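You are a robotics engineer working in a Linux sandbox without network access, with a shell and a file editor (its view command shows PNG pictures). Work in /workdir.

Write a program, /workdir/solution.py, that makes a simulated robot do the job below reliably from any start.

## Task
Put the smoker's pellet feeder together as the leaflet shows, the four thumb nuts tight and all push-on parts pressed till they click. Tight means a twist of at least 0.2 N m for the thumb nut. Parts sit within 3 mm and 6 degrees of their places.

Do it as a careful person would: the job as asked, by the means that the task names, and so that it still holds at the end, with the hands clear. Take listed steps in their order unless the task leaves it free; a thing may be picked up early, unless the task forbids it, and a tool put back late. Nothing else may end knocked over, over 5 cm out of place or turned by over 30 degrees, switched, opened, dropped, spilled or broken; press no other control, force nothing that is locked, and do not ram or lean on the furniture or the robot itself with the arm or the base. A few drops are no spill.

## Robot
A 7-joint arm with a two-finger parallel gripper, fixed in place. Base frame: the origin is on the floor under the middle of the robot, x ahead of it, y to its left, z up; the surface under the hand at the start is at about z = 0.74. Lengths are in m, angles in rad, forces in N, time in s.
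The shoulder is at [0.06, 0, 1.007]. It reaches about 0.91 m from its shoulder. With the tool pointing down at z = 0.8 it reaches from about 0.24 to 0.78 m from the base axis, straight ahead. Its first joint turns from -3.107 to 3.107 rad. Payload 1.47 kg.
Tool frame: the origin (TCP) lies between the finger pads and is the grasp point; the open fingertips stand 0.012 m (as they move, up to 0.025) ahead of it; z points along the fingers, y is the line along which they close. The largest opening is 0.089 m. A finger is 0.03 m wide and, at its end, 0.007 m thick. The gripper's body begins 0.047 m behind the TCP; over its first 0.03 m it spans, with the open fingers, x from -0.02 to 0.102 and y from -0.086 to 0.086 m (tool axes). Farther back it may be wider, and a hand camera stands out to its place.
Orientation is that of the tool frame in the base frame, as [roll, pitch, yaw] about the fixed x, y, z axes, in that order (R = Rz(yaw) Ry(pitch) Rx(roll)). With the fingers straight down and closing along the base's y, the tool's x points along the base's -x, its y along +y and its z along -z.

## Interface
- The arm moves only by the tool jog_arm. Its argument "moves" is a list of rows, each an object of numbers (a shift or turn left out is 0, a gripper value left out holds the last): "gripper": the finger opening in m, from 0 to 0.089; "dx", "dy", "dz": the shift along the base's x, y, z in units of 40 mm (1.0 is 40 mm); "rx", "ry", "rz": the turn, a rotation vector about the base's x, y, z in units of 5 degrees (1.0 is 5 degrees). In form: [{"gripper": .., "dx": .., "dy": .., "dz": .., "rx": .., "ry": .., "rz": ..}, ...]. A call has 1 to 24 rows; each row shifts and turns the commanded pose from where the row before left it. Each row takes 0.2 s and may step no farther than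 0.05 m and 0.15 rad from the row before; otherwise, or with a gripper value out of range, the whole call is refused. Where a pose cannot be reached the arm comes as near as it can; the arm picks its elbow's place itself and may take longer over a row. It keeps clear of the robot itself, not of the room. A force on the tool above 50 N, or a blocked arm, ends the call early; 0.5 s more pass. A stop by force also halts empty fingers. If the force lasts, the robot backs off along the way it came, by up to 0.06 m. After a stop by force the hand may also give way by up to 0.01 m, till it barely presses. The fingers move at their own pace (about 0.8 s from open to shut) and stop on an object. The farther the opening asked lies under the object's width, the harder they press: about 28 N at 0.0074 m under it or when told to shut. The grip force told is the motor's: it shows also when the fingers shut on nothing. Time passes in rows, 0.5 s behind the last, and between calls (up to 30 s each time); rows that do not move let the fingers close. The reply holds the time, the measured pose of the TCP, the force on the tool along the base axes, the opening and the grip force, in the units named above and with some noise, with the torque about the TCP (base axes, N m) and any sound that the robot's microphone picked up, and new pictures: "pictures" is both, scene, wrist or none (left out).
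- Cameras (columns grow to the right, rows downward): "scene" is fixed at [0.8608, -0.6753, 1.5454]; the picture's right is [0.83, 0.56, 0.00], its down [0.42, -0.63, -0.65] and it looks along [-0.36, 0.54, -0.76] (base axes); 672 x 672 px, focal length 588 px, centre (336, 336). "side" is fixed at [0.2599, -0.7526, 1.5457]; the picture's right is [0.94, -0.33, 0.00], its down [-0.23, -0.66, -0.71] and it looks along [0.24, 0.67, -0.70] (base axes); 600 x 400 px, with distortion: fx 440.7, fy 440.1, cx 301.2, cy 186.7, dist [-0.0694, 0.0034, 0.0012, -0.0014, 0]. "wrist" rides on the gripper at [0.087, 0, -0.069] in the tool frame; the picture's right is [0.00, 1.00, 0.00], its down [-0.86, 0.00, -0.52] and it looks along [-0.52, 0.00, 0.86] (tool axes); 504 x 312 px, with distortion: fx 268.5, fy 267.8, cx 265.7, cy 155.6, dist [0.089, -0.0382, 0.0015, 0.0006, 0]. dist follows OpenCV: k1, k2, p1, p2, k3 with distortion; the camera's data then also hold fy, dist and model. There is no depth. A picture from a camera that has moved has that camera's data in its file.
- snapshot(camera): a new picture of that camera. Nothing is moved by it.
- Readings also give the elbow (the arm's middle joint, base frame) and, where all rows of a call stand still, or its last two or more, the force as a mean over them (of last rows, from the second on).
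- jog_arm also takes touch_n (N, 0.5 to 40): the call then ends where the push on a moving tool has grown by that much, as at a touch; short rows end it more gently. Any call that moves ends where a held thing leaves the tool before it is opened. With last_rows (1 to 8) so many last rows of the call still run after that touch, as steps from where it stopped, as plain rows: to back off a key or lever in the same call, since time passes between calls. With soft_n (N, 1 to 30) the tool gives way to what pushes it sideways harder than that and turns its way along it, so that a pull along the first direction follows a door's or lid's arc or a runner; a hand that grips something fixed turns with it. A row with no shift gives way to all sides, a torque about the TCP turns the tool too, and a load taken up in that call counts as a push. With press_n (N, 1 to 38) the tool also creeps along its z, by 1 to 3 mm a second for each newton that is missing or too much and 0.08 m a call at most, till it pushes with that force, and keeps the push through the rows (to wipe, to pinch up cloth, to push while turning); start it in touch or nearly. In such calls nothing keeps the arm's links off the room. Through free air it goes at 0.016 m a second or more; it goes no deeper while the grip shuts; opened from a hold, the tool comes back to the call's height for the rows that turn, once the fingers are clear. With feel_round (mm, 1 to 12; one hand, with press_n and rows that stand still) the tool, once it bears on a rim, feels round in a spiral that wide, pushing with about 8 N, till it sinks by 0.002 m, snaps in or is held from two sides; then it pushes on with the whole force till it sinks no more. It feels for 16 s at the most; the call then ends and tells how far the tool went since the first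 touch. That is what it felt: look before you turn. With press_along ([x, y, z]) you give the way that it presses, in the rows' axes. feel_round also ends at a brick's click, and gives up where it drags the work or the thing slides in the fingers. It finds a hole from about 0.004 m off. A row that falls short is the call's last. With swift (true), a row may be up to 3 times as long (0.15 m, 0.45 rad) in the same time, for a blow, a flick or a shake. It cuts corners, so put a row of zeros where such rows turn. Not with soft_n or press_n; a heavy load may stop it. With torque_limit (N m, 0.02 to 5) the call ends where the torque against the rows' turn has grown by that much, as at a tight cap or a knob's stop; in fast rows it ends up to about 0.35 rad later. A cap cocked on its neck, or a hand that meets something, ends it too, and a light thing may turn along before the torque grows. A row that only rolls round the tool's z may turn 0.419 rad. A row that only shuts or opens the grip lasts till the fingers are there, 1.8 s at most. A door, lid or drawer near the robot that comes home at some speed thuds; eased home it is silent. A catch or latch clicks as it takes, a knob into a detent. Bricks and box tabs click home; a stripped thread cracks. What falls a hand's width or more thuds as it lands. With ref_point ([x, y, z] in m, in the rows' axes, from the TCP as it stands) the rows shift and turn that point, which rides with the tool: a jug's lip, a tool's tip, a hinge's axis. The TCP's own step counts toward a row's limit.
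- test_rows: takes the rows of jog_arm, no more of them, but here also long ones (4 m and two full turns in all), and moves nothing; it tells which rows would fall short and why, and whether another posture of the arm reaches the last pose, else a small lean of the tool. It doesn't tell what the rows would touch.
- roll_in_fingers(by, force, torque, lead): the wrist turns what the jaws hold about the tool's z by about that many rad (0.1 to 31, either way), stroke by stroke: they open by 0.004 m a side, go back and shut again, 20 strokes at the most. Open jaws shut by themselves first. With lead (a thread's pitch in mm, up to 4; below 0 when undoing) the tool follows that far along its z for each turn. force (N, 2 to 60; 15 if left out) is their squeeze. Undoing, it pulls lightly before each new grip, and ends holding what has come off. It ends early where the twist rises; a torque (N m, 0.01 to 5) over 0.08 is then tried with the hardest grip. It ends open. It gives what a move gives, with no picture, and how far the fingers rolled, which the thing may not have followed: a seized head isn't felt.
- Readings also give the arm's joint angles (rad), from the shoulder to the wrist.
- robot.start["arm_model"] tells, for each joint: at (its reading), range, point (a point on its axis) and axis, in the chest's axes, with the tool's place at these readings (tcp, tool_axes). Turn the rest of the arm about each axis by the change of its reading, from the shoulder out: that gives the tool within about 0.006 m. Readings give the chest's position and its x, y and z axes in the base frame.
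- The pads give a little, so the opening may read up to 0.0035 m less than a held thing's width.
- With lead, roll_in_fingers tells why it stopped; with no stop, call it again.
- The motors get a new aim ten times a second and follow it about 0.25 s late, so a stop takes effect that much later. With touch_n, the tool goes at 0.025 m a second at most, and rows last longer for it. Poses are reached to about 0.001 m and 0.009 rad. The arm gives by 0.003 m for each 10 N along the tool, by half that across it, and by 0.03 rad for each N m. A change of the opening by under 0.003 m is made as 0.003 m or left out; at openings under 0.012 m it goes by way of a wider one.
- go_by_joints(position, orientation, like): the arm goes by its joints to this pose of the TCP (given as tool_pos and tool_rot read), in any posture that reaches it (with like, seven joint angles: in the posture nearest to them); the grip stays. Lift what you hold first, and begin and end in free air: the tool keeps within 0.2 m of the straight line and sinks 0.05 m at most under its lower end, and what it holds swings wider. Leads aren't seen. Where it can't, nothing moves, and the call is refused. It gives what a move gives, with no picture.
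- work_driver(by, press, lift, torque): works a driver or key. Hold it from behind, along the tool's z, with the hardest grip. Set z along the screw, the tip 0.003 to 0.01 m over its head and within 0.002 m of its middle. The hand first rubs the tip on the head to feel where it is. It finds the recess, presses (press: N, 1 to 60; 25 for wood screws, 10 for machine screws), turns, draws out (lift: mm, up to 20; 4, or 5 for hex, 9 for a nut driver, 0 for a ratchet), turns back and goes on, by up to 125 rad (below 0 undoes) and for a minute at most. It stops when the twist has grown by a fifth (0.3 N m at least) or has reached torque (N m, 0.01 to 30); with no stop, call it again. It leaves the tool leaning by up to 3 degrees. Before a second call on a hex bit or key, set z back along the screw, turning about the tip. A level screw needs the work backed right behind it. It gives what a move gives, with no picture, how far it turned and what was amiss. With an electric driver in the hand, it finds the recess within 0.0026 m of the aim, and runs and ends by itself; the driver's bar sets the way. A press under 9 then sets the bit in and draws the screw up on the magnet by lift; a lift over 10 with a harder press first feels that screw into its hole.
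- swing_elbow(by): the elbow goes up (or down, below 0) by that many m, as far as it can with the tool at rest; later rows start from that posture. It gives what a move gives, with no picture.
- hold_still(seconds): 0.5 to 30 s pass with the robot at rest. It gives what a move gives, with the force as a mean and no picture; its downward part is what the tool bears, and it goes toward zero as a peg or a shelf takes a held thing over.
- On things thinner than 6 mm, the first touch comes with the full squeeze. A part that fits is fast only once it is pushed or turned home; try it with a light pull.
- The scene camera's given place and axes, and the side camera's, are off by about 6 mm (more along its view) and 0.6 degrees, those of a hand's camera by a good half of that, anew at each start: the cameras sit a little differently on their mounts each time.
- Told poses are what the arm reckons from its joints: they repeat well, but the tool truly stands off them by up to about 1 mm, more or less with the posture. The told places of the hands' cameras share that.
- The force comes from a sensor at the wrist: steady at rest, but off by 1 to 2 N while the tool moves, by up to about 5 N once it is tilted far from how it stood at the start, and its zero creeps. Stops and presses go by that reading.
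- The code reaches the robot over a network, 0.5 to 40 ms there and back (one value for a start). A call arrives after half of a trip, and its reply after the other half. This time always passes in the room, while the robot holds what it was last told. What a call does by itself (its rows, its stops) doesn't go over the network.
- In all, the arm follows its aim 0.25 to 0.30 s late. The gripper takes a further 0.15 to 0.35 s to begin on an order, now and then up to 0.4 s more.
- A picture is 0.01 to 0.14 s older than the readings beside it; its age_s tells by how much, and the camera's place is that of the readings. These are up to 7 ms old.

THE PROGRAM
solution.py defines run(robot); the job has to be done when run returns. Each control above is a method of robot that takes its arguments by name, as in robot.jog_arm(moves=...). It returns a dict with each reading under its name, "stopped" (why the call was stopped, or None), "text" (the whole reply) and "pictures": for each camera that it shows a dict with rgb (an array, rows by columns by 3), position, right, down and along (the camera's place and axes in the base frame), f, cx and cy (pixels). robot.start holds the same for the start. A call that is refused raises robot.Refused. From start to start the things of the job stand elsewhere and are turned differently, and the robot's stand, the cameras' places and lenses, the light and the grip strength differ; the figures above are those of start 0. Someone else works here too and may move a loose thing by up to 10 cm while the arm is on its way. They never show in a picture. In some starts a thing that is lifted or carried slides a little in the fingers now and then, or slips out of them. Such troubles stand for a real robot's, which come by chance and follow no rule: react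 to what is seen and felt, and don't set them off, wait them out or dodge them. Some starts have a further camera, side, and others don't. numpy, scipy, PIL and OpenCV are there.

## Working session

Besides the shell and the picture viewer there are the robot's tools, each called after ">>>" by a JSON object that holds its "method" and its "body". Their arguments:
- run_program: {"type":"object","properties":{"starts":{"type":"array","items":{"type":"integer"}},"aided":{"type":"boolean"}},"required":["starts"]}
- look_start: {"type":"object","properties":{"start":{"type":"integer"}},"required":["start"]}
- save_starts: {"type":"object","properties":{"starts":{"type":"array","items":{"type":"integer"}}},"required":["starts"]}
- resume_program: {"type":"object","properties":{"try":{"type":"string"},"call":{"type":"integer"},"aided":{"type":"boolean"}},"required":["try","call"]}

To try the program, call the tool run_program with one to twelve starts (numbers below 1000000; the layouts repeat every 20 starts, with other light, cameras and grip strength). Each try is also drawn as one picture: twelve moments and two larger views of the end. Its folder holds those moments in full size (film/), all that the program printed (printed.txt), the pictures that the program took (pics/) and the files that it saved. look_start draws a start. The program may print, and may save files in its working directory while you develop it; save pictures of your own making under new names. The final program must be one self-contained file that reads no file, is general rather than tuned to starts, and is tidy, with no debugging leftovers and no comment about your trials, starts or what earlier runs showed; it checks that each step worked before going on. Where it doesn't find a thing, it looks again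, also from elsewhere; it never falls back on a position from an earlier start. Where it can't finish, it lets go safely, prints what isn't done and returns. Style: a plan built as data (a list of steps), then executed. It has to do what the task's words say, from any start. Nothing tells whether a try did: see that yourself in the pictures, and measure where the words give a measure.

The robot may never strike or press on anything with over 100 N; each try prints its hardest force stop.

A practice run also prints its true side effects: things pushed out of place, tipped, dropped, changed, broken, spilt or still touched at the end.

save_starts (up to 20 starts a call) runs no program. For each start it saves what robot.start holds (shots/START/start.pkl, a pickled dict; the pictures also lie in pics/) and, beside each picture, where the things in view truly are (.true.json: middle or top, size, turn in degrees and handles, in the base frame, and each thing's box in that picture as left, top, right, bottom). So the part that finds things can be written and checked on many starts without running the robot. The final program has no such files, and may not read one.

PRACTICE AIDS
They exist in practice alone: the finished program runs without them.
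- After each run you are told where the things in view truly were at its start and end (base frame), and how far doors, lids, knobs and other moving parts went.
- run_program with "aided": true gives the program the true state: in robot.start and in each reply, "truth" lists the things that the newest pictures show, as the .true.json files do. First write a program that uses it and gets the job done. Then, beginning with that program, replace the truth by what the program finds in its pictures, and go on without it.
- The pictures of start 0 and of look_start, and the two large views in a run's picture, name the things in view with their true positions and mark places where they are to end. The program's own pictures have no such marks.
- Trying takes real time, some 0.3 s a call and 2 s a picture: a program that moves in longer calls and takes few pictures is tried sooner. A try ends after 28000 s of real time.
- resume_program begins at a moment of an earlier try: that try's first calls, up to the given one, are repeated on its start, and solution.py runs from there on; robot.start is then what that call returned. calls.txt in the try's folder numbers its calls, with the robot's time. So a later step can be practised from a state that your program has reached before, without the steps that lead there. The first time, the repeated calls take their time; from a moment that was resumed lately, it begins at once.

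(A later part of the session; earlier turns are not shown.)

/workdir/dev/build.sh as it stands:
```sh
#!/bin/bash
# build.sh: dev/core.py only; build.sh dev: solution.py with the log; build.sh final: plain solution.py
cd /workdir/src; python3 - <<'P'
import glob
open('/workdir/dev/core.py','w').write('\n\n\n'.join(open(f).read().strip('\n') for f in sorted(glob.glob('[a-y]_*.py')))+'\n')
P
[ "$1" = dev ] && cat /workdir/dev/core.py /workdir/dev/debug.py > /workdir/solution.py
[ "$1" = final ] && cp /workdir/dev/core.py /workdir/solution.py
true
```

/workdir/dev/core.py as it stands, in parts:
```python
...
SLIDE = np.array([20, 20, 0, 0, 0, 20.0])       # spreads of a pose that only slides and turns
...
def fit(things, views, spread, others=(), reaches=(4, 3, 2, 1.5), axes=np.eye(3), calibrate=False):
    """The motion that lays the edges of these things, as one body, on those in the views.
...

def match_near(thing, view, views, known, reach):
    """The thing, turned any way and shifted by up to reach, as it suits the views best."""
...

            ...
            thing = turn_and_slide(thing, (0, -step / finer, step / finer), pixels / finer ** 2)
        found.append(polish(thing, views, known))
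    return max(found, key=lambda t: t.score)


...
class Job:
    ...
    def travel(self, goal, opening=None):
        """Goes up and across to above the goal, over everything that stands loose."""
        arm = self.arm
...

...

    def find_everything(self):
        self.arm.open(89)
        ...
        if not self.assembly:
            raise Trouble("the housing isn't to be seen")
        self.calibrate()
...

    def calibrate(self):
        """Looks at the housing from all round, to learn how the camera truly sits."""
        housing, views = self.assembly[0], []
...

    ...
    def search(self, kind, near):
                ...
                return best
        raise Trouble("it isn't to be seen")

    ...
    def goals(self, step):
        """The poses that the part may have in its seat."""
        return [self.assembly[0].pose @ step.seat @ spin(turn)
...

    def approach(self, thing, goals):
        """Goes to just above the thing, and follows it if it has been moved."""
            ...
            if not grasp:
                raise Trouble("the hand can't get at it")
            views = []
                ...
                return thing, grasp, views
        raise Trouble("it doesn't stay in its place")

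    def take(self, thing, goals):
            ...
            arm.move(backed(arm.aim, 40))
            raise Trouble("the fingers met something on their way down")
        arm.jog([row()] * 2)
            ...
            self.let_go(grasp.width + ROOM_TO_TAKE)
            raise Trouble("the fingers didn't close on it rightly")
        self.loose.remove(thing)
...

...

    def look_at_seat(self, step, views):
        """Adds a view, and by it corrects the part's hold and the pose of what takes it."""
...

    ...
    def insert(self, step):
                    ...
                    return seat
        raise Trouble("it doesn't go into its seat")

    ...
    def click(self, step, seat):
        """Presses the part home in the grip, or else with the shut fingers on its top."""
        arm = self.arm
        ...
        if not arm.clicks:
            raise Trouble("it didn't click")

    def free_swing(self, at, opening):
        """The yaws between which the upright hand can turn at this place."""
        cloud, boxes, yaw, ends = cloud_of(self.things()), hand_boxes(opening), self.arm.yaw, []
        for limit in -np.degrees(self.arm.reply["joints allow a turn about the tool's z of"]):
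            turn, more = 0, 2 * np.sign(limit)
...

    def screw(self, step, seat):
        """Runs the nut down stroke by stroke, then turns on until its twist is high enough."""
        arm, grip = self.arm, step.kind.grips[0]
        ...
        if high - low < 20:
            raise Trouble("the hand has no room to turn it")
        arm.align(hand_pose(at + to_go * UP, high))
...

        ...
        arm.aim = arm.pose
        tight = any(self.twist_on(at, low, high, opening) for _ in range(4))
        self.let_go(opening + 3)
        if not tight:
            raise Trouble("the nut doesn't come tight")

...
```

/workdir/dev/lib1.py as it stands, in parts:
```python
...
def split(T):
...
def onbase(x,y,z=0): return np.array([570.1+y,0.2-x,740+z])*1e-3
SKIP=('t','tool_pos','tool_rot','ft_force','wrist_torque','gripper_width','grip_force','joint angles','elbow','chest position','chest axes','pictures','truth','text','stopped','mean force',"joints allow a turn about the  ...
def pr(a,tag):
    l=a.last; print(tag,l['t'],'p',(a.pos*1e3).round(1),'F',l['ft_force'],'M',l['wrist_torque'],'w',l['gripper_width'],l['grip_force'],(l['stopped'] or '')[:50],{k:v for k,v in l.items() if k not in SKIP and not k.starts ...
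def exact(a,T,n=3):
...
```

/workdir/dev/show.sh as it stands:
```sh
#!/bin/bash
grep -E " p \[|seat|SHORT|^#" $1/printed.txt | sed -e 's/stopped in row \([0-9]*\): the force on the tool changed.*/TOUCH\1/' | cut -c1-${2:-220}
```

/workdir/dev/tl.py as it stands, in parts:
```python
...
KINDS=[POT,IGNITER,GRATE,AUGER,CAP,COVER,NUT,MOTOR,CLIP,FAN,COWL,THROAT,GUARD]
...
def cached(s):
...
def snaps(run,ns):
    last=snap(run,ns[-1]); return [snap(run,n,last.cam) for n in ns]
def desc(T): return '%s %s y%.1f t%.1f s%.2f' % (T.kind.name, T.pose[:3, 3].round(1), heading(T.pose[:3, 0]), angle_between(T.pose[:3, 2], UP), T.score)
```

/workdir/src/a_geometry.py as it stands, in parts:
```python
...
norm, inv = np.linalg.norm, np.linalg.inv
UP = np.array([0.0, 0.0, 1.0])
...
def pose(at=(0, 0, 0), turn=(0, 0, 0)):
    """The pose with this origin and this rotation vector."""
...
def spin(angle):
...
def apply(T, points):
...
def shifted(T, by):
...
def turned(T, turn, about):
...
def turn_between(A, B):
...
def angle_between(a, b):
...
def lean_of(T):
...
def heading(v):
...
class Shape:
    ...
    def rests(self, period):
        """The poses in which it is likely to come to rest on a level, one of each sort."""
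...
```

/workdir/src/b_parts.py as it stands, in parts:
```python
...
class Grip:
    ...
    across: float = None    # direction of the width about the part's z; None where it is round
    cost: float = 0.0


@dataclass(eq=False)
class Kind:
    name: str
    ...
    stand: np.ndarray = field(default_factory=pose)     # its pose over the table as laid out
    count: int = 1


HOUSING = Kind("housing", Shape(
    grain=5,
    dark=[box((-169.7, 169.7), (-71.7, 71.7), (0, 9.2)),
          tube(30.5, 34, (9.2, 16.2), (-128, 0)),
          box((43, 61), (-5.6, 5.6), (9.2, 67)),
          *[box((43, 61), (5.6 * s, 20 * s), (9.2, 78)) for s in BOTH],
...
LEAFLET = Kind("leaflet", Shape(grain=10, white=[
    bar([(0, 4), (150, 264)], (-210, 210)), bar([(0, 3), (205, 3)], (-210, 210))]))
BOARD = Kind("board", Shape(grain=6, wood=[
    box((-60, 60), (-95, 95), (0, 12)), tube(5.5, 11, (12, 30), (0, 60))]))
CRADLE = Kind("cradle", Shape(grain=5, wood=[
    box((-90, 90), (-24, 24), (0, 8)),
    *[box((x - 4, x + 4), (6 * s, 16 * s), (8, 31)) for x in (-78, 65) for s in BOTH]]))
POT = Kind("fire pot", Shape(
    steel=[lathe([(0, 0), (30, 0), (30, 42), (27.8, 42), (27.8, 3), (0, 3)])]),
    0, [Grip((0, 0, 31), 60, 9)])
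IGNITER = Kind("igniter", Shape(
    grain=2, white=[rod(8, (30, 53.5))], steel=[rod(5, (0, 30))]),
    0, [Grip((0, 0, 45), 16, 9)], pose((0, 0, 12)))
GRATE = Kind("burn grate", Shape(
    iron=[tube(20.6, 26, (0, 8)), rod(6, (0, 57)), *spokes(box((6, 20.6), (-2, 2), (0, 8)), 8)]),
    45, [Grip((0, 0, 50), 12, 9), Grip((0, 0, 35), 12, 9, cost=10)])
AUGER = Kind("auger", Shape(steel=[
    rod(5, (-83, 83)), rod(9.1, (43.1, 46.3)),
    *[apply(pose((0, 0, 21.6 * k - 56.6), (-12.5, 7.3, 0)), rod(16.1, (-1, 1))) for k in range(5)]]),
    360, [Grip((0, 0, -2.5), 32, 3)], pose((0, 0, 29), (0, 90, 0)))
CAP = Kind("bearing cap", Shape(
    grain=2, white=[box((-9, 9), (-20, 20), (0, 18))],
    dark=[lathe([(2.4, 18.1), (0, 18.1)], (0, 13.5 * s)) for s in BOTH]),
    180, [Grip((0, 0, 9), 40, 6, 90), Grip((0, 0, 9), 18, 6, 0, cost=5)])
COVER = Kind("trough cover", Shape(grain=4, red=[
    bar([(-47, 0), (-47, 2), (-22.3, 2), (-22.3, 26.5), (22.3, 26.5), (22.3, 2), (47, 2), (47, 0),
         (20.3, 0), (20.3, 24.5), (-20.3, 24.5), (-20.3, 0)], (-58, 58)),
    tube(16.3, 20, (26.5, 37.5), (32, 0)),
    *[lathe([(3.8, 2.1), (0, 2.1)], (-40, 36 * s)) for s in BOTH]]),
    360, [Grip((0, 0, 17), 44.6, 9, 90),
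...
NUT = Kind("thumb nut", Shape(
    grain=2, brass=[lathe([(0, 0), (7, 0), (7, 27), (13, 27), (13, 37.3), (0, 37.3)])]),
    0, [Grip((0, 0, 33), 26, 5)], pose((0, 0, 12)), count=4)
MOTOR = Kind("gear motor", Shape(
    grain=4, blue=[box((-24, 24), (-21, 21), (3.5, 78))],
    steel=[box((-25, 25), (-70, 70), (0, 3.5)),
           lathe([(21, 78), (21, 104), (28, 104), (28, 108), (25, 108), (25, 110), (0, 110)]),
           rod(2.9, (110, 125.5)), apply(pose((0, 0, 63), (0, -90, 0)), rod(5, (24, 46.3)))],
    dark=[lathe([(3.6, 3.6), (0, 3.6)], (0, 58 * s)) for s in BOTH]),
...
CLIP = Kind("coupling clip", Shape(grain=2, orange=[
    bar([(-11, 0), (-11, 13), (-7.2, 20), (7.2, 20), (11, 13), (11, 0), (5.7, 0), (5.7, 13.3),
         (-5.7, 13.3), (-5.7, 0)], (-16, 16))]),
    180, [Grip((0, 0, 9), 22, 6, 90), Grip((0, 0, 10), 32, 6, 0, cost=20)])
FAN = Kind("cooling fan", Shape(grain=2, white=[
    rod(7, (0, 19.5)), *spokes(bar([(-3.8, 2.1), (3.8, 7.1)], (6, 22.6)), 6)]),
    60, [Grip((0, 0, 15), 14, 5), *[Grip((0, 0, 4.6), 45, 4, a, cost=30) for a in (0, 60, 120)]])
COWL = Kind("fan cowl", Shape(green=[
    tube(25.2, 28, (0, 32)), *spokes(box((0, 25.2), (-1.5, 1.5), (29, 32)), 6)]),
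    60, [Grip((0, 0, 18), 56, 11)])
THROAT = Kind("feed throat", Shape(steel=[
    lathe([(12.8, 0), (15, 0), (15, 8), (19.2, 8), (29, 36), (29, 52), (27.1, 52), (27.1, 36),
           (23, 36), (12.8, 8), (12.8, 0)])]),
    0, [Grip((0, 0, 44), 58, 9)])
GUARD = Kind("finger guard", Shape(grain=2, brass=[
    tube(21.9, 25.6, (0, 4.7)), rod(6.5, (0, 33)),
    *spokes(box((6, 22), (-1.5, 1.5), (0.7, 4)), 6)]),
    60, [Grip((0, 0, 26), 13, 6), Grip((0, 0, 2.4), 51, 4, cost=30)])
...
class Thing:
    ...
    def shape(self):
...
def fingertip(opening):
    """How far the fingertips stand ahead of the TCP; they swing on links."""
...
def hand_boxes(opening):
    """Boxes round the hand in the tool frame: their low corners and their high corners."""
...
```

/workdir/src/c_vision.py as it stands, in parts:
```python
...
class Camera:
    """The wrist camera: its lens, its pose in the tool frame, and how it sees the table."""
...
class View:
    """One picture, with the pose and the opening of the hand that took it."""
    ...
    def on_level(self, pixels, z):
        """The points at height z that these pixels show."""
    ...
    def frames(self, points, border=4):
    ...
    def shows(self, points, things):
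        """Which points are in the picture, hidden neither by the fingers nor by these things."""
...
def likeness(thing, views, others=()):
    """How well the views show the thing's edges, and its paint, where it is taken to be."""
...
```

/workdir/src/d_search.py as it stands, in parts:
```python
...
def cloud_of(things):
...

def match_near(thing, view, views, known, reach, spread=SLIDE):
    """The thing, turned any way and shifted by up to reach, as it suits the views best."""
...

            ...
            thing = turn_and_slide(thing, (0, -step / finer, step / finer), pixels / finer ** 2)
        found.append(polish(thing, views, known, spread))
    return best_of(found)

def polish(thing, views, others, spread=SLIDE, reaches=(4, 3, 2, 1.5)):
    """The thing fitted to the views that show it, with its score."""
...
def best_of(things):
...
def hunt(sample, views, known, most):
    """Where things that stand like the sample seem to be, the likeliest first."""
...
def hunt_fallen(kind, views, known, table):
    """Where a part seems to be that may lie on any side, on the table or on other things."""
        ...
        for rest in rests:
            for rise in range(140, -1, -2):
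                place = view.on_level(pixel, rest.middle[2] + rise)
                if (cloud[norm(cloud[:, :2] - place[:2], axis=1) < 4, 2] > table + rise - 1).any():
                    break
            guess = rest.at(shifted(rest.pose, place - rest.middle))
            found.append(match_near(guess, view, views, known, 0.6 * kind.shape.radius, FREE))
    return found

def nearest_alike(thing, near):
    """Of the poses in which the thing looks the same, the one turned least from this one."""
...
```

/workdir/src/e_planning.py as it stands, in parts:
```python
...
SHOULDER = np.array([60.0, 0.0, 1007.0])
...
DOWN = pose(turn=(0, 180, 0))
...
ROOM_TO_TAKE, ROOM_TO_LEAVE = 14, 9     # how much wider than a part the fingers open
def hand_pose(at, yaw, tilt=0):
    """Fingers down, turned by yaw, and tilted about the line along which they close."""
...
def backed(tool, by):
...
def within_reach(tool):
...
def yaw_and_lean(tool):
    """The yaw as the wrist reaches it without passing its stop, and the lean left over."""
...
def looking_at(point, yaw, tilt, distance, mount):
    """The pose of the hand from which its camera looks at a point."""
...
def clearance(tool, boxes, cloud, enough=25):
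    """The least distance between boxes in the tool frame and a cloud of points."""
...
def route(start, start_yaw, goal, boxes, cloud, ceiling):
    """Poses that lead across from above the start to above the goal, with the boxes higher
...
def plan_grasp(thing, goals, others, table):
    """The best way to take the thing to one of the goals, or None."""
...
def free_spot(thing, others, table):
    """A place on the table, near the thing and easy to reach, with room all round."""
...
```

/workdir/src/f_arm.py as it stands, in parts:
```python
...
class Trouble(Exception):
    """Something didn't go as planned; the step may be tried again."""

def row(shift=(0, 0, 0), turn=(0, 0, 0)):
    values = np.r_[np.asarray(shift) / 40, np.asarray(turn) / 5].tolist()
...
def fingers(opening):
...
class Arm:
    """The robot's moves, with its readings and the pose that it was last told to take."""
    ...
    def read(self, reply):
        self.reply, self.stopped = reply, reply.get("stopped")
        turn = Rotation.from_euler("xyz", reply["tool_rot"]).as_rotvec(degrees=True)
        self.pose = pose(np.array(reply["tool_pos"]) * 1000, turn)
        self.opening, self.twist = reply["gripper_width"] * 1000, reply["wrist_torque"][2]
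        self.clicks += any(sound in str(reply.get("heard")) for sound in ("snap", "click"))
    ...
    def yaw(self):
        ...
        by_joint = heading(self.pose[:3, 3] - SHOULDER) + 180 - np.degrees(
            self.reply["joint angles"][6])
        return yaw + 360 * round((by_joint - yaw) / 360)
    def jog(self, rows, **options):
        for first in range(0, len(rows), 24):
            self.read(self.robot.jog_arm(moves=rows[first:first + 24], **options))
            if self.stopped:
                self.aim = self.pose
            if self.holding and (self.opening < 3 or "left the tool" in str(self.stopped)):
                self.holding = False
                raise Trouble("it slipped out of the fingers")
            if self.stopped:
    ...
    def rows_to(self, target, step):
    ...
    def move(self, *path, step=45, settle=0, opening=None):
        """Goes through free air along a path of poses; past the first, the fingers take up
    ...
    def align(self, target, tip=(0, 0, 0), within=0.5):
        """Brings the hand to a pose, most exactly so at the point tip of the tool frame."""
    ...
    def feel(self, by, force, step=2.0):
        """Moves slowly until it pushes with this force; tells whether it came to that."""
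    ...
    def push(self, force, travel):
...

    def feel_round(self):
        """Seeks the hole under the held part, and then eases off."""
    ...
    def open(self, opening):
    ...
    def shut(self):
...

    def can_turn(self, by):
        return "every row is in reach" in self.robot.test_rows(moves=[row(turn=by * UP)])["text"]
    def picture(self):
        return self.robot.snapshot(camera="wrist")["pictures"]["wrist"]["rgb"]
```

```bash
cd /workdir; cat > src/g_job.py <<'E'
# ---------------------------------------------------------------- the job

TABLE = 740.0           # about; it is measured at the housing
FOUND = 0.5             # least score of a thing that counts as seen
SURVEY = [(720, a) for a in (-42, -21, 0, 21, 42)] + [(480, a) for a in (50, 25, 0, -25, -50)]
SEARCH_ORDER = (MOTOR, COVER, COWL, *[NUT] * 4, GUARD, CLIP, GRATE, THROAT, POT, AUGER, CAP, FAN,
                IGNITER)
HOLDER = pose((0, 60, 12))      # the igniter's place on the board
PITCH = 1.0             # of the studs' thread
TIGHT = 0.2             # N m
ATTEMPTS = 10           # for each step


@dataclass
class Step:
    kind: Kind
    seat: np.ndarray    # its place in the housing's frame
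    on: Kind            # the part that takes it
    lead: float         # how far above its seat it stands if it misses its hole
    snug: float = 0.0   # how far above its seat it stands before it is pressed or screwed
    finish: str = "rest"


PLAN = [
    Step(POT, pose((-128, 0, 9)), HOUSING, 7),
    Step(IGNITER, pose((-152, 54, 13)), HOUSING, 30, 1.5, "click"),
    Step(GRATE, pose((-128, 0, 12)), POT, 39),
    Step(AUGER, pose((-5.7, 0, 72), (0, 90, 0)), HOUSING, 11),
    Step(CAP, pose((52, 0, 78)), HOUSING, 7, 1, "click"),
    Step(COVER, pose((-18, 0, 68)), HOUSING, 16),
    Step(NUT, pose((-58, -36, 70)), HOUSING, 13.5, 6.6, "screw"),
    Step(NUT, pose((-58, 36, 70)), HOUSING, 13.5, 6.6, "screw"),
    Step(MOTOR, pose((128, 0, 9)), HOUSING, 16.5),
    Step(NUT, pose((128, -58, 12.5)), HOUSING, 13, 6.6, "screw"),
    Step(NUT, pose((128, 58, 12.5)), HOUSING, 13, 6.6, "screw"),
    Step(CLIP, pose((80.5, 0, 63.7)), MOTOR, 13.5, 3, "click"),
    Step(FAN, pose((128, 0, 120.5)), MOTOR, 14, 2.5, "click"),
    Step(COWL, pose((128, 0, 117)), MOTOR, 18, 1.5, "click"),
    Step(THROAT, pose((14, 0, 95)), COVER, 11),
    Step(GUARD, pose((14, 0, 131)), THROAT, 16),
]


class Job:
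    def __init__(self, robot):
        self.arm = Arm(robot)
        self.camera = Camera(robot.start["pictures"]["wrist"], self.arm.pose)
        self.table = TABLE
        self.assembly = []      # the housing, then the parts fitted so far
        self.fixtures = []      # leaflet, board and cradle
        self.loose = []         # parts that wait on the table
        self.part = None        # the part in work, where it last rested
        self.grasp = None       # how the hand holds it

    def things(self, but=None):
        """All that is known, except the part in work."""
        return [t for t in self.assembly + self.fixtures + self.loose if t is not but]

    def goals(self, step):
        """The poses that the part may have in its seat."""
        every = 3 if step.kind is AUGER else step.kind.period or 15
        return [self.assembly[0].pose @ step.seat @ spin(turn) for turn in range(0, 360, every)]

    def in_seat(self, step):
        seat = min(self.goals(step), key=lambda goal: norm(turn_between(goal, self.part.pose)))
        off = self.part.pose[:3, 3] - seat[:3, 3]
        turn = norm(turn_between(seat, nearest_alike(self.part, seat)))
        return norm(off[:2]) < 2.5 and off[2] < step.snug + 3 and turn < 5

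    # ---- getting about and looking

    def look(self):
        return View(self.camera, self.arm.picture(), self.arm.pose, self.arm.opening)

    def travel(self, goal, opening=None):
        """Goes up and across to above the goal, over everything that stands loose."""
        arm, things = self.arm, self.things()
        boxes = hand_boxes(max(arm.opening, opening or 0))
        if arm.holding:
            points = apply(self.grasp.hold, self.part.shape.points)
            boxes = np.concatenate([boxes, [[points.min(0)], [points.max(0)]]], axis=1)
        elif self.part:
            things.append(self.part)
        ceiling = max([self.table + 60] + [t.top for t in self.loose]) + 15
        arm.move(*route(arm.aim, arm.yaw, goal, boxes, cloud_of(things), ceiling),
                 settle=2, opening=opening)

    def view_from(self, tool):
        self.travel(tool, opening=89)
        return self.look()

    def view_down(self, place, distance=380):
        yaw = heading(place - SHOULDER) + 180
        return self.view_from(looking_at(place, yaw, -31, distance, self.camera.mount))

    def survey(self):
        base = pose(SHOULDER * (1, 1, 0))
        return [self.view_down(apply(base @ spin(angle), (far, 0, self.table)))
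                for far, angle in SURVEY]

    def find_everything(self):
        for _ in range(2):
            views = self.survey()
            self.camera.table_tone = np.median([v.tone[::4, ::4] for v in views], axis=(0, 1, 2))
            housing = best_of(hunt(Thing(HOUSING, pose(TABLE * UP)), views, [], 2))
            if housing and housing.score > FOUND:
                break
            self.table += 40    # so that the next look is from farther off
        else:
            raise Trouble("the housing isn't to be seen")
        self.assembly.append(housing)
        leaflet = best_of(hunt(Thing(LEAFLET, pose(TABLE * UP)), views, [housing], 3))
        if leaflet and leaflet.score > FOUND:
            self.fixtures.append(leaflet)
        self.calibrate()
        self.find_laid_out(SEARCH_ORDER, views)

    def calibrate(self):
        """Looks at the housing from all round, to learn how the camera truly sits."""
        housing, views = self.assembly[0], []
        housing.place = np.eye(4)
        middle = housing.pose[:3, 3] + 50 * UP
        ahead = heading(middle - SHOULDER)
        for yaw, tilt in ((180, -25), (270, 0), (180, 0), (90, 0), (20, 0)):
            views.append(self.view_from(
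                looking_at(middle, ahead + yaw, tilt, 220, self.camera.mount)))
        housing.pose = fit([housing], views, [20, 20, 2, 0, 0, 20], calibrate=True,
                           reaches=(12, 9, 6, 4, 3, 2, 1.5)) @ housing.pose
        self.table = housing.pose[2, 3]

    def as_laid_out(self, kind):
        return Thing(kind, shifted(kind.stand, self.table * UP))

    def find_laid_out(self, kinds, views):
        for kind, group in itertools.groupby(kinds):
            count = len(list(group))
            for thing in hunt(self.as_laid_out(kind), views, self.things(), count + 4)[:count]:
                if thing.score > FOUND - 0.08:
                    self.loose.append(thing)
                    self.note_holder(thing, views)

    def note_holder(self, thing, views):
        """Notes the cradle that the auger is laid out on, or the board with the igniter."""
        nuts = [nut.middle for nut in self.loose if nut.kind is NUT]
        if thing.kind is AUGER:
            holder = Thing(CRADLE, thing.pose @ inv(AUGER.stand))
        elif thing.kind is IGNITER and nuts:
            yaw = heading(thing.middle - np.mean(nuts, axis=0)) - 90
            guess = Thing(BOARD, pose(thing.pose[:3, 3]) @ spin(yaw) @ inv(HOLDER))
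            holder = polish(guess, views, self.things(), reaches=(12, 9, 6, 4, 3, 2, 1.5))
        else:
            return
        self.fixtures = [t for t in self.fixtures if t.kind is not holder.kind] + [holder]

    def review(self, views):
        """Seeks anew those waiting parts that these views should show and don't."""
        gone = []
        for thing in self.loose:
            others, skin = self.things(but=thing), apply(thing.pose, thing.shape.skin[:60])
            clear = [view for view in views if view.shows(skin, others).mean() > 0.7]
            if clear and polish(thing, clear, others).score < FOUND - 0.1:
                gone.append(thing)
        self.loose = [thing for thing in self.loose if thing not in gone]
        self.find_laid_out([thing.kind for thing in gone], views)

    def search(self, step):
        """Finds the part: first round where it was last known to be, then everywhere."""
        kind = step.kind
        for last in ([self.part] if self.part else []) + [None, None]:
            views = self.survey() if not last else [
                self.view_down(last.middle * (1, 1, 0) + (0, y, self.table), 330) for y in (-70, 70)]
            self.review(views)
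            known = self.things()
            laid_out = hunt(self.as_laid_out(kind), views, known, 4)
            found = laid_out + hunt_fallen(kind, views, known, self.table)
            seat = Thing(kind, self.goals(step)[0])
            view = max(views, key=lambda v: v.merit(seat.middle))
            if view.frames(seat.middle):
                found += [match_near(seat.at(shifted(seat.pose, rise * UP)), view, views, known, 5,
                                     FREE) for rise in (step.snug, step.lead)]
            best = max(found, key=lambda t: t.score + 0.04 * t.plumb, default=None)
            if best and best.score > FOUND:
                self.part = best
                if best in laid_out:
                    self.note_holder(best, views)
                return
        raise Trouble("it isn't to be seen")

    # ---- taking a part, and putting it down

    def plan(self, step):
        """A grasp that gets the part into its seat, or else one that turns it for a better."""
        part, others = self.part, self.things()
        if part.plumb or part.kind in (AUGER, IGNITER):
            grasp = plan_grasp(part, self.goals(step), others, self.table)
            if grasp:
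                return grasp
        spot = free_spot(part, others, self.table)
        for rest in sorted(part.shape.rests(part.kind.period),
                           key=lambda T: angle_between(T[2, :3], step.seat[2, :3])):
            goals = [pose(spot) @ spin(yaw) @ rest @ spin(turn) for yaw in range(0, 360, 30)
                     for turn in range(0, 360, part.kind.period or 15)]
            grasp = plan_grasp(part, goals, others, self.table)
            if grasp:
                grasp.to_seat = False
                return grasp
        raise Trouble("the hand can't get at it")

    def approach(self, step):
        """Goes to just above the part and follows small shifts of it; returns the grasp, and
        the views on the way."""
        part, others = self.part, self.things()
        for _ in range(3):
            grasp, views = self.plan(step), []
            for back in (100, 50):
                above = within_reach(backed(part.pose @ inv(grasp.hold), back))
                if views:
                    self.arm.move(above, settle=2)
                else:
                    self.travel(above, grasp.width + ROOM_TO_TAKE)
                views.append(self.look())
                seen = polish(part, views[-1:], others)
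                if seen.score < FOUND + 0.05:
                    seen = match_near(part, views[-1], views[-1:], others, 15)
                if seen.score < FOUND - 0.05:
                    raise Trouble("it isn't where it was")
                seen.pose = nearest_alike(seen, part.pose)
                moved = norm(seen.middle - part.middle), norm(turn_between(seen.pose, part.pose))
                part.pose = seen.pose
                if moved[0] > 4 or moved[1] > 6:
                    break
            else:
                return grasp, views
        raise Trouble("it doesn't stay in its place")

    def take(self, step):
        arm, part, others = self.arm, self.part, self.things()
        grasp, views = self.approach(step)
        spread = [3, 3, 0.4, 0, 0, 4] if part.plumb else [3, 3, 2, 3, 3, 4]
        part.pose = fit([part], views, spread, others, (2, 1.5)) @ part.pose
        tool = part.pose @ inv(grasp.hold)
        arm.align(backed(tool, 35), within=0.9)
        if arm.feel(tool[:3, 2] * 35, 5, step=4):
            arm.move(backed(arm.aim, 40), step=15)
            raise Trouble("the fingers met something on their way down")
        arm.jog([row()] * 2)
        arm.shut()
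        views.append(self.look())
        part.pose = fit([part], views, spread, others, (2, 1.5)) @ part.pose
        part.pose = polish(part, views[-1:], others, reaches=(3, 2, 1.5)).pose
        grasp.hold, self.grasp = inv(arm.pose) @ part.pose, grasp
        if not -4 < arm.opening - grasp.width < 1.5 or likeness(part, views[-1:], others)[0] < 0.3:
            self.let_go(ROOM_TO_TAKE)
            raise Trouble("the fingers didn't close on it rightly")

    def lift(self):
        self.arm.move(within_reach(shifted(self.arm.aim, 30 * UP)), step=10)

    def held(self):
        return self.part.at(self.arm.pose @ self.grasp.hold)

    def look_holding(self):
        """Takes a view, and corrects the hold if the part has slid between the pads."""
        view, held = self.look(), self.held()

        def merit(thing):
            return likeness(thing, [view])[0]

        sunk = max((held.at(shifted(held.pose, -by * UP)) for by in np.arange(-6, 18, 0.6)),
                   key=merit)
        swung = sunk.at(fit([sunk], [view], [3, 0, 3, 0, 5, 0], reaches=(8, 6, 4, 3, 2, 1.5),
                            axes=view.tool[:3, :3]) @ sunk.pose)
        for other, margin in ((sunk, 0.12), (swung, 0.2)):
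            if merit(other) > merit(held) + margin:
                held = other
        self.grasp.hold = inv(view.tool) @ held.pose
        view.carried = [held]
        return view

    def let_go(self, room=ROOM_TO_LEAVE):
        self.arm.open(self.grasp.width + room)
        self.arm.move(within_reach(backed(self.arm.aim, 45)), step=15, settle=2)

    def put_down(self, goal):
        """Sets the held part down in this pose, outside of the assembly."""
        arm, above = self.arm, shifted(goal, 25 * UP)
        self.lift()
        self.travel(above @ inv(self.grasp.hold))
        self.look_holding()
        arm.align(above @ inv(self.grasp.hold), within=0.9)
        arm.feel(-40 * UP, 4)
        self.part.pose = goal
        self.let_go()

    # ---- fitting a part

    def look_at_seat(self, step, views):
        """Adds a view, corrects by it the pose of what takes the part, and returns the seat."""
        views.append(self.look_holding())
        motion = fit(self.assembly, views[-1:], [5, 5, 0, 0, 0, 2], reaches=(6, 4, 2.5))
        for thing in self.assembly:
            thing.pose = motion @ thing.pose
        carrier = next(thing for thing in self.assembly if thing.kind is step.on)
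        others = self.things(but=carrier)
        carrier.pose = fit([carrier], views, [1, 1, 0, 0, 0, 0.5], others, (2, 1.5)) @ carrier.pose
        return carrier.pose @ inv(carrier.place) @ self.part.place

    def gap(self, seat):
        return self.held().pose[2, 3] - seat[2, 3]

    def insert(self, step):
        """Carries the held part to its seat and lowers it into that."""
        arm, grasp, views = self.arm, self.grasp, []
        self.part.place = inv(self.assembly[0].pose) @ grasp.goal
        self.lift()
        self.travel(shifted(grasp.goal @ inv(grasp.hold), (step.lead + 30) * UP))
        seat = self.look_at_seat(step, views)
        for _ in range(3):
            arm.move(shifted(seat @ inv(grasp.hold), (step.lead + 7) * UP), step=20, settle=2)
            seat = self.look_at_seat(step, views)
            arm.align(shifted(seat @ inv(grasp.hold), (step.lead + 4) * UP), grasp.hold[:3, 3])
            for force in (3, 8, None, 8):
                if force:
                    arm.push(force, self.gap(seat) + 2)
                else:
                    arm.feel_round()
                if self.gap(seat) < step.snug + 2:
                    self.part.pose = seat
                    return
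        raise Trouble("it doesn't go into its seat")

    def rest(self, step):
        self.arm.push(5, 2)
        self.let_go()

    def click(self, step):
        """Presses the part home in the grip, or else with the shut fingers on its top."""
        arm = self.arm
        if not arm.clicks:
            arm.push(22, step.snug + 2)
        self.let_go()
        if not arm.clicks:
            top = np.r_[self.part.pose[:2, 3], self.part.top + step.snug + 5 + fingertip(0)]
            arm.move(hand_pose(top + 20 * UP, arm.yaw), step=15)
            arm.open(0)
            arm.align(hand_pose(top, arm.yaw))
            arm.feel(-12 * UP, 3)
            for force in (28, 39):
                if not arm.clicks:
                    arm.push(force, step.snug + 2)
            arm.move(shifted(arm.aim, 40 * UP), step=15, settle=2)
        if not arm.clicks:
            raise Trouble("it didn't click")

    def free_swing(self, at, opening):
        """The yaws between which the upright hand can turn at this place."""
        cloud, boxes, yaw, ends = cloud_of(self.things()), hand_boxes(opening), self.arm.yaw, []
        for more in (-2, 2):
            turn = 0
            while abs(turn) < 90 and clearance(hand_pose(at, yaw + turn + more), boxes, cloud) > 2.6:
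                turn += more
            while abs(turn) > 6 and not self.arm.can_turn(turn):
                turn -= 3 * more
            ends.append(yaw + turn)
        if ends[1] - ends[0] < 15:
            raise Trouble("the hand has no room to turn it")
        return ends

    def screw(self, step):
        """Runs the nut down stroke by stroke, then turns on until its twist is high enough."""
        arm, grip = self.arm, step.kind.grips[0]
        seat_height = (self.assembly[0].pose @ step.seat)[2, 3]
        at = np.r_[self.part.pose[:2, 3],
                   seat_height + grip.at[2] + fingertip(grip.width) - grip.depth]
        opening = grip.width + 7
        arm.open(opening)
        arm.move(hand_pose(at, arm.yaw), step=15, settle=2)
        low, high = self.free_swing(at, opening)
        arm.align(hand_pose(at, low))

        count = int((high - low) / 23) + 1
        turn, strokes = (high - low) / count * UP, 23 // (2 * count + 3)
        stroke = count * [row(turn=turn)] + [fingers(0)] + count * [row(turn=-turn), ] + [row()]
        for _ in range(int((step.snug / PITCH + 3) * 360 / (high - low) / strokes) + 1):
            arm.aim = arm.pose
            rows = [fingers(opening)] + arm.rows_to(hand_pose(at, low), 45) + stroke
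            arm.jog(rows + (strokes - 1) * ([fingers(opening)] + stroke), torque_limit=0.15)
            if arm.stopped or arm.opening < grip.width - 4:
                break
        arm.aim = arm.pose
        twist = 0
        for margin in (0.06, 0.06, 0.04, 0.02):
            if twist < TIGHT + margin:
                twist = max(twist, self.twist_on(at, low, min(high, low + 45), opening))
        self.let_go()
        if twist < TIGHT + 0.02:
            raise Trouble("the nut doesn't come tight")

    def twist_on(self, at, low, high, opening):
        """Takes a new grip and turns in small steps; returns the highest twist that it felt."""
        arm, twist = self.arm, 0
        arm.open(opening)
        arm.align(hand_pose(at, high))
        unloaded = arm.twist
        arm.jog([fingers(0)])
        while arm.yaw > low + 2 and twist < TIGHT + 0.07:
            arm.move(turned(arm.aim, -3 * UP, at), settle=1)
            twist = max(twist, arm.twist - unloaded)
        return twist

    def confirm(self, step):
        """Checks in a picture that the part sits in its seat. One that has clicked or come
        tight has been felt to."""
        seen = polish(self.part, [self.look()], self.things(), reaches=(3, 2, 1.5))
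        if seen.score > FOUND - 0.1 and norm(seen.middle - self.part.middle) < 2.5:
            self.part.pose = seen.pose
        elif step.finish == "rest":
            raise Trouble("it isn't seen to sit in its seat")

    def do(self, step):
        """Fits one part. After a trouble it looks where the part is, and goes on from there."""
        arm, trouble = self.arm, None
        self.part = next((thing for thing in self.loose if thing.kind is step.kind), None)
        self.loose = [thing for thing in self.loose if thing is not self.part]
        for _ in range(ATTEMPTS):
            try:
                if arm.holding:
                    self.put_down(self.part.pose)
                if trouble or not self.part:
                    self.search(step)
                trouble, arm.clicks = None, 0
                if self.attempt(step):
                    self.part.place = inv(self.assembly[0].pose) @ min(
                        self.goals(step), key=lambda goal: norm(turn_between(goal, self.part.pose)))
                    self.assembly.append(self.part)
                    self.part = None
                    return
            except Trouble as error:
                trouble = error
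                if isinstance(error, Slip):
                    self.part.pose = self.held().pose
        raise trouble or Trouble("it can't be turned the right way up")

    def attempt(self, step):
        """Tells whether the part is fitted, and not only turned for a new grasp."""
        seated = self.in_seat(step)
        if seated and step.finish == "rest":
            return True
        self.take(step)
        if not self.grasp.to_seat:
            self.put_down(self.grasp.goal)
            return False
        if not seated:
            self.insert(step)
        getattr(self, step.finish)(step)
        self.confirm(step)
        return True

    def withdraw(self):
        """Puts back what the hand still holds, and raises the hand."""
        for _ in range(3):
            try:
                if self.arm.holding:
                    self.put_down(self.part.pose)
                return self.arm.move(within_reach(shifted(self.arm.aim, 80 * UP)), settle=2)
            except Trouble as trouble:
                print(f"while withdrawing: {trouble}")


def run(robot):
    job, to_do = Job(robot), list(PLAN)
    try:
        job.find_everything()
        while to_do:
            job.do(to_do[0])
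            print(f"{to_do.pop(0).kind.name}: fitted")
    except Trouble as trouble:
        print(f"{to_do[0].kind.name}: {trouble}")
        print("not done:", ", ".join(step.kind.name for step in to_do))
    job.withdraw()
E
python3 - <<'E'
p='/workdir/src/f_arm.py'; s=open(p).read()
s=s.replace('''def row(shift''','''class Slip(Trouble):
    """The part has left the fingers."""


def row(shift''')
s=s.replace('raise Trouble("it slipped out of the fingers")','raise Slip("it slipped out of the fingers")')
s=s.replace('''            self.read(self.robot.jog_arm(moves=rows[first:first + 24], **options))
''','''            try:
                self.read(self.robot.jog_arm(moves=rows[first:first + 24], **options))
            except self.robot.Refused as refusal:
                self.aim = self.pose
                raise Trouble(f"a move was refused: {refusal}") from refusal
''')
open(p,'w').write(s)
p='/workdir/src/e_planning.py'; s=open(p).read()
s=s.replace('''    cost: float = 0.0


def ways''','''    cost: float = 0.0
    to_seat: bool = True    # else it only turns the part, on the table


def ways''')
open(p,'w').write(s)
p='/workdir/src/b_parts.py'; s=open(p).read()
s=s.replace("    count: int = 1\n","").replace(", count=4)",")")
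open(p,'w').write(s)
p='/workdir/src/g_job.py'; s=open(p).read()
s=s.replace("[row(turn=-turn), ]","[row(turn=-turn)]")
open(p,'w').write(s)
p='/workdir/src/d_search.py'; s=open(p).read()
s=s.replace('''            for rise in range(140, -1, -2):
                place = view.on_level(pixel, rest.middle[2] + rise)
                if (cloud[norm(cloud[:, :2] - place[:2], axis=1) < 4, 2] > table + rise - 1).any():
                    break
            guess = rest.at(shifted(rest.pose, place - rest.middle))
            found.append(match_near(guess, view, views, known, 0.6 * kind.shape.radius, FREE))
''','''            for rise in range(140, -1, -4):
                place = view.on_level(pixel, rest.middle[2] + rise)
                ground = cloud[norm(cloud[:, :2] - place[:2], axis=1) < 4, 2].max(initial=table)
                if ground >= table + rise:
                    break
            place = view.on_level(pixel, rest.middle[2] + min(ground - table, rise + 4))
            found.append(match_loosely(rest.at(shifted(rest.pose, place - rest.middle)), view,
                                       views, known, 0.6 * kind.shape.radius))
''')
s=s.replace("def match_near(thing, view, views, known, reach, spread=SLIDE):","def match_near(thing, view, views, known, reach):")
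s=s.replace("found.append(polish(thing, views, known, spread))","found.append(polish(thing, views, known))")
s=s.replace('''def polish(thing''','''def match_loosely(thing, view, views, known, reach):
    """As match_near, but the thing may also lean and stand higher if that suits much better."""
    level = match_near(thing, view, views, known, reach)
    free = polish(level, views, known, FREE, (6, 4, 3, 2, 1.5))
    return free if free.score > level.score + 0.05 else level


def polish(thing''')
open(p,'w').write(s)
p='/workdir/src/g_job.py'; s=open(p).read()
s=s.replace('''                found += [match_near(seat.at(shifted(seat.pose, rise * UP)), view, views, known, 5,
                                     FREE) for rise in (step.snug, step.lead)]''','''                found += [match_loosely(seat.at(shifted(seat.pose, rise * UP)), view, views, known,
                                        5) for rise in (0, step.snug, step.lead)]''')
open(p,'w').write(s)
E
cat > dev/debug.py <<'E'


# ================================================================ development log
import pickle as _pk, time as _tm, os as _os
np.set_printoptions(suppress=True, precision=2, linewidth=200)
_log = open("log.txt", "w"); _n = [0, 0]; _job = [None]
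def L(*a): _print(*a, file=_log, flush=True)
_print = print
def _wrap(cls, name, after=None, before=None):
    f = getattr(cls, name)
    def g(self, *a, **k):
        if before: before(self, *a, **k)
        r = f(self, *a, **k)
        if after: after(self, r, *a, **k)
        return r
    setattr(cls, name, g)
_SKIP = ('t','tool_pos','tool_rot','ft_force','wrist_torque','gripper_width','grip_force','joint angles','elbow','chest position','chest axes','pictures','truth','text','stopped','mean force',"joints allow a turn about the tool's z of",'arm_model')
def _read(s, r, rep):
    _n[1] += 1
    L('   #%d' % (_n[1] - 1), rep['t'], s.pose[:3, 3].round(1), 'y%.1f l%.1f' % (yaw_and_lean(s.pose)[0], angle_between(s.pose[:3, 2], -UP)), 'F', rep['ft_force'], 'Mz', s.twist, 'w%.1f' % s.opening, 'g%.0f' % rep['grip_force'],
      (s.stopped or '').replace('stopped in row ', 'S').replace(': the force on the tool changed by as much as', ' touch')[:70], {k: v for k, v in rep.items() if k not in _SKIP and not k.startswith('stopped in')} or '')
_wrap(Arm, 'read', _read)
for _m in ('feel', 'feel_round', 'open', 'shut'):
    _wrap(Arm, _m, before=lambda s, *a, _m=_m, **k: L('  ', _m, *[x for x in a if np.size(x) < 4]))
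def _turn(s, r, by): _n[1] += 1; L('   can_turn', by, r)
_wrap(Arm, 'can_turn', _turn)
_truth = [None]
def _picture(s):
    rep = s.robot.snapshot(camera="wrist"); _truth[0] = rep.get('truth')
    if rep.get('heard'): L('   heard in snapshot', rep['heard'])
    return rep["pictures"]["wrist"]["rgb"]
Arm.picture = _picture
def _st(T): return (T.kind.name, T.pose, T.score, T.place)
def _look(s, v):
    _n[0] += 1; _n[1] += 1
    tr = s.part and _truth[0] and [t for t in _truth[0] if t['name'] == s.part.kind.name]
    at = s.part and (s.held() if s.arm.holding and s.grasp else s.part).middle
    tr = tr and min(tr, key=lambda t: norm(np.array(t['centre']) * 1e3 - at))
    L('  look', _n[0], 'call', _n[1] - 1, *(['truth', np.array(tr['centre']) * 1e3, tr['yaw']] if tr else []))
    _pk.dump(dict(rgb=v.rgb.astype(np.uint8), tool=v.tool, opening=v.opening, camera=vars(s.camera), table=s.table, t=s.arm.reply['t'], truth=_truth[0],
                  assembly=[_st(t) for t in s.assembly], fixtures=[_st(t) for t in s.fixtures], loose=[_st(t) for t in s.loose],
                  part=s.part and _st(s.part), grasp=s.grasp and vars(s.grasp), holding=s.arm.holding), open('v%03d.pkl' % _n[0], 'wb'))
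_wrap(Job, 'look', _look)
def _d(T): return '%s %s y%.1f t%.1f s%.2f' % (T.kind.name, T.pose[:3, 3].round(1), heading(T.pose[:3, 0]), lean_of(T.pose), T.score)
_wrap(Job, 'find_everything', lambda s, r: [L('found', _d(t)) for t in s.things()])
_wrap(Job, 'do', before=lambda s, step: L('STEP', step.kind.name, 'cpu %.0f' % _tm.process_time(), 't', s.arm.reply['t']))
_wrap(Job, 'search', lambda s, r, *a: L(' SEARCH ->', _d(s.part)), lambda s, *a: (L(' search'), s.arm.robot.snapshot(camera='scene'), _n.__setitem__(1, _n[1] + 1)))
_wrap(Job, 'approach', lambda s, r, *a: L(' approach', _d(s.part), 'cost %.1f' % r[0].cost, r[0].to_seat))
_wrap(Job, 'take', lambda s, r, *a: L(' took', _d(s.part), 'hold', s.grasp.hold[:3, 3]))
_h = [None]
def _slide(s, r):
    c = s.grasp.hold @ inv(_h[0]); m = apply(_h[0], s.part.shape.middle)
    if norm(c - np.eye(4)) > 1e-6: L(' SLIDE', apply(c, m) - m, turn_between(np.eye(4), c))
_wrap(Job, 'look_holding', _slide, lambda s: _h.__setitem__(0, s.grasp.hold))
_wrap(Job, 'look_at_seat', lambda s, r, *a: L(' seat', r[:3, 3], 'housing', s.assembly[0].pose[:3, 3], '%.2f' % heading(s.assembly[0].pose[:3, 0])))
_wrap(Job, 'gap', lambda s, r, seat: L(' gap %.1f' % r, 'off', (s.held().pose[:2, 3] - seat[:2, 3])))
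_wrap(Job, 'free_swing', lambda s, r, *a: L(' swing', np.array(r)))
_wrap(Job, 'twist_on', lambda s, r, *a: L(' TWIST %.2f' % r))
_wrap(Job, 'put_down', before=lambda s, g: L(' PUT DOWN', g[:3, 3], lean_of(g)))
_wrap(Job, 'confirm', lambda s, r, *a: L(' confirmed', _d(s.part)))
_init = Trouble.__init__
def _tinit(s, *a): L('TROUBLE', *a); _print('trouble at call', _n[1], *a); _init(s, *a)
Trouble.__init__ = _tinit
_polish = polish
def polish(thing, views, *a, **k):
    r = _polish(thing, views, *a, **k)
    if len(views) == 1: L('  like', _d(r))
    return r
def print(*a, **k):
    L('SAY', *a)
    if 'fitted' not in str(a[0]): _print(*a, **k)
E
dev/build.sh dev; cat > dev/t5.py <<'E'
from tl import *
import sys
for run in sys.argv[1:]:
    t0=time.time(); j=Job.__new__(Job)
    if 'start' in run:
        k=int(run.split('start')[1])%20
        S=snaps(run,list(range(1,11))+[16]); V=[s.view for s in S[:10]]; s=S[-1]; j.table=s.table; h=s.assembly[0]
        T=cached(k)[2] if k<12 else None
    else:
        V,h,T=cached(int(run)); V=V[:6]; j.table=h.pose[2,3]
    j.loose=[]; j.assembly=[h]
    j.fixtures=hunt(Thing(LEAFLET,pose((0,0,740))),V,[h],3)[:1]
    j.find_laid_out(SEARCH_ORDER,V)
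    print(run,len(j.loose),' | '.join('%s %.2f%s'%(t.kind.name.split()[-1],t.score,'' if T is None or t.kind not in KINDS else '(%.0f)'%min(norm(o.middle-t.middle) for o in T if o.kind is t.kind)) for t in j.things()[1:]),round(time.time()-t0),flush=True)
E
dev/r t5.py 015_start0 015_start1 4 5 6 7 > /tmp/o1 & dev/r t5.py 015_start2 015_start3 8 9 10 11; wait; cat /tmp/o1
```

```text
015_start2 16 leaflet 0.82 | cradle 0.00 | board 0.50 | motor 0.72(1) | cover 0.76(1) | cowl 0.77(0) | nut 0.82(2) | nut 0.81(1) | nut 0.79(1) | nut 0.78(2) | guard 0.77(1) | clip 0.71(1) | grate 0.65(2) | throat 0.74(2) | pot 0.68(1) | auger 0.60(1) | cap 0.74(2) | fan 0.73(1) | igniter 0.67(1) 53
015_start3 15 leaflet 0.81 | cradle 0.00 | board 0.51 | motor 0.76(1) | cover 0.80(1) | cowl 0.77(1) | nut 0.81(2) | nut 0.81(2) | nut 0.80(2) | guard 0.79(1) | clip 0.73(2) | grate 0.65(2) | throat 0.72(2) | pot 0.68(1) | auger 0.62(1) | cap 0.77(1) | fan 0.75(2) | igniter 0.53(2) 49
8 16 leaflet 0.84 | cradle 0.00 | board 0.47 | motor 0.71(1) | cover 0.76(1) | cowl 0.75(1) | nut 0.78(1) | nut 0.74(2) | nut 0.73(0) | nut 0.72(2) | guard 0.78(1) | clip 0.67(1) | grate 0.66(1) | throat 0.69(1) | pot 0.68(1) | auger 0.62(0) | cap 0.78(0) | fan 0.74(1) | igniter 0.50(16) 41
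9 16 leaflet 0.85 | cradle 0.00 | board 0.51 | motor 0.76(1) | cover 0.79(2) | cowl 0.78(2) | nut 0.75(0) | nut 0.75(1) | nut 0.75(2) | nut 0.75(1) | guard 0.77(1) | clip 0.70(1) | grate 0.63(3) | throat 0.72(0) | pot 0.70(0) | auger 0.67(2) | cap 0.75(2) | fan 0.73(1) | igniter 0.64(1) 45
10 15 leaflet 0.83 | cradle 0.00 | board 0.57 | motor 0.78(1) | cover 0.79(0) | cowl 0.78(0) | nut 0.78(0) | nut 0.77(1) | nut 0.75(0) | guard 0.80(1) | clip 0.72(1) | grate 0.64(0) | throat 0.73(1) | pot 0.72(0) | auger 0.67(0) | cap 0.76(1) | fan 0.76(0) | igniter 0.56(1) 39
11 16 leaflet 0.83 | cradle 0.00 | board 0.47 | motor 0.73(0) | cover 0.77(0) | cowl 0.77(1) | nut 0.78(1) | nut 0.75(1) | nut 0.72(1) | nut 0.72(1) | guard 0.73(1) | clip 0.71(1) | grate 0.64(2) | throat 0.77(1) | pot 0.69(0) | auger 0.62(1) | cap 0.75(0) | fan 0.74(0) | igniter 0.58(0) 51
015_start0 16 leaflet 0.83 | cradle 0.00 | board 0.49 | motor 0.77(1) | cover 0.80(1) | cowl 0.79(1) | nut 0.83(0) | nut 0.82(0) | nut 0.81(1) | nut 0.77(1) | guard 0.81(1) | clip 0.71(1) | grate 0.68(2) | throat 0.70(1) | pot 0.70(1) | auger 0.67(1) | cap 0.77(1) | fan 0.77(0) | igniter 0.68(1) 57
015_start1 15 leaflet 0.83 | cradle 0.00 | board 0.52 | motor 0.75(1) | cover 0.80(1) | cowl 0.80(1) | nut 0.81(1) | nut 0.81(1) | nut 0.80(1) | guard 0.80(1) | clip 0.72(1) | grate 0.61(1) | throat 0.72(1) | pot 0.69(1) | auger 0.63(1) | cap 0.76(2) | fan 0.73(1) | igniter 0.59(1) 50
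4 16 leaflet 0.84 | cradle 0.00 | board 0.53 | motor 0.74(0) | cover 0.77(0) | cowl 0.76(1) | nut 0.77(1) | nut 0.77(1) | nut 0.75(2) | nut 0.73(1) | guard 0.78(1) | clip 0.71(1) | grate 0.54(2) | throat 0.66(1) | pot 0.68(0) | auger 0.65(1) | cap 0.73(0) | fan 0.75(1) | igniter 0.60(1) 40
5 16 leaflet 0.84 | cradle 0.00 | board 0.55 | motor 0.76(0) | cover 0.78(0) | cowl 0.78(1) | nut 0.77(2) | nut 0.76(1) | nut 0.76(1) | nut 0.75(1) | guard 0.78(1) | clip 0.72(0) | grate 0.61(2) | throat 0.72(1) | pot 0.73(1) | auger 0.67(0) | cap 0.74(1) | fan 0.75(0) | igniter 0.64(0) 38
6 15 leaflet 0.81 | cradle 0.00 | board 0.52 | motor 0.76(0) | cover 0.75(1) | cowl 0.76(0) | nut 0.76(2) | nut 0.74(2) | nut 0.74(1) | guard 0.74(2) | clip 0.70(1) | grate 0.61(2) | throat 0.67(2) | pot 0.68(1) | auger 0.64(1) | cap 0.74(1) | fan 0.69(1) | igniter 0.59(1) 39
7 15 leaflet 0.85 | cradle 0.00 | board 0.57 | motor 0.76(1) | cover 0.79(1) | cowl 0.77(1) | nut 0.77(1) | nut 0.76(1) | nut 0.75(1) | guard 0.81(1) | clip 0.74(1) | grate 0.65(2) | throat 0.68(1) | pot 0.70(0) | auger 0.69(1) | cap 0.76(1) | fan 0.74(0) | igniter 0.56(1) 51
```

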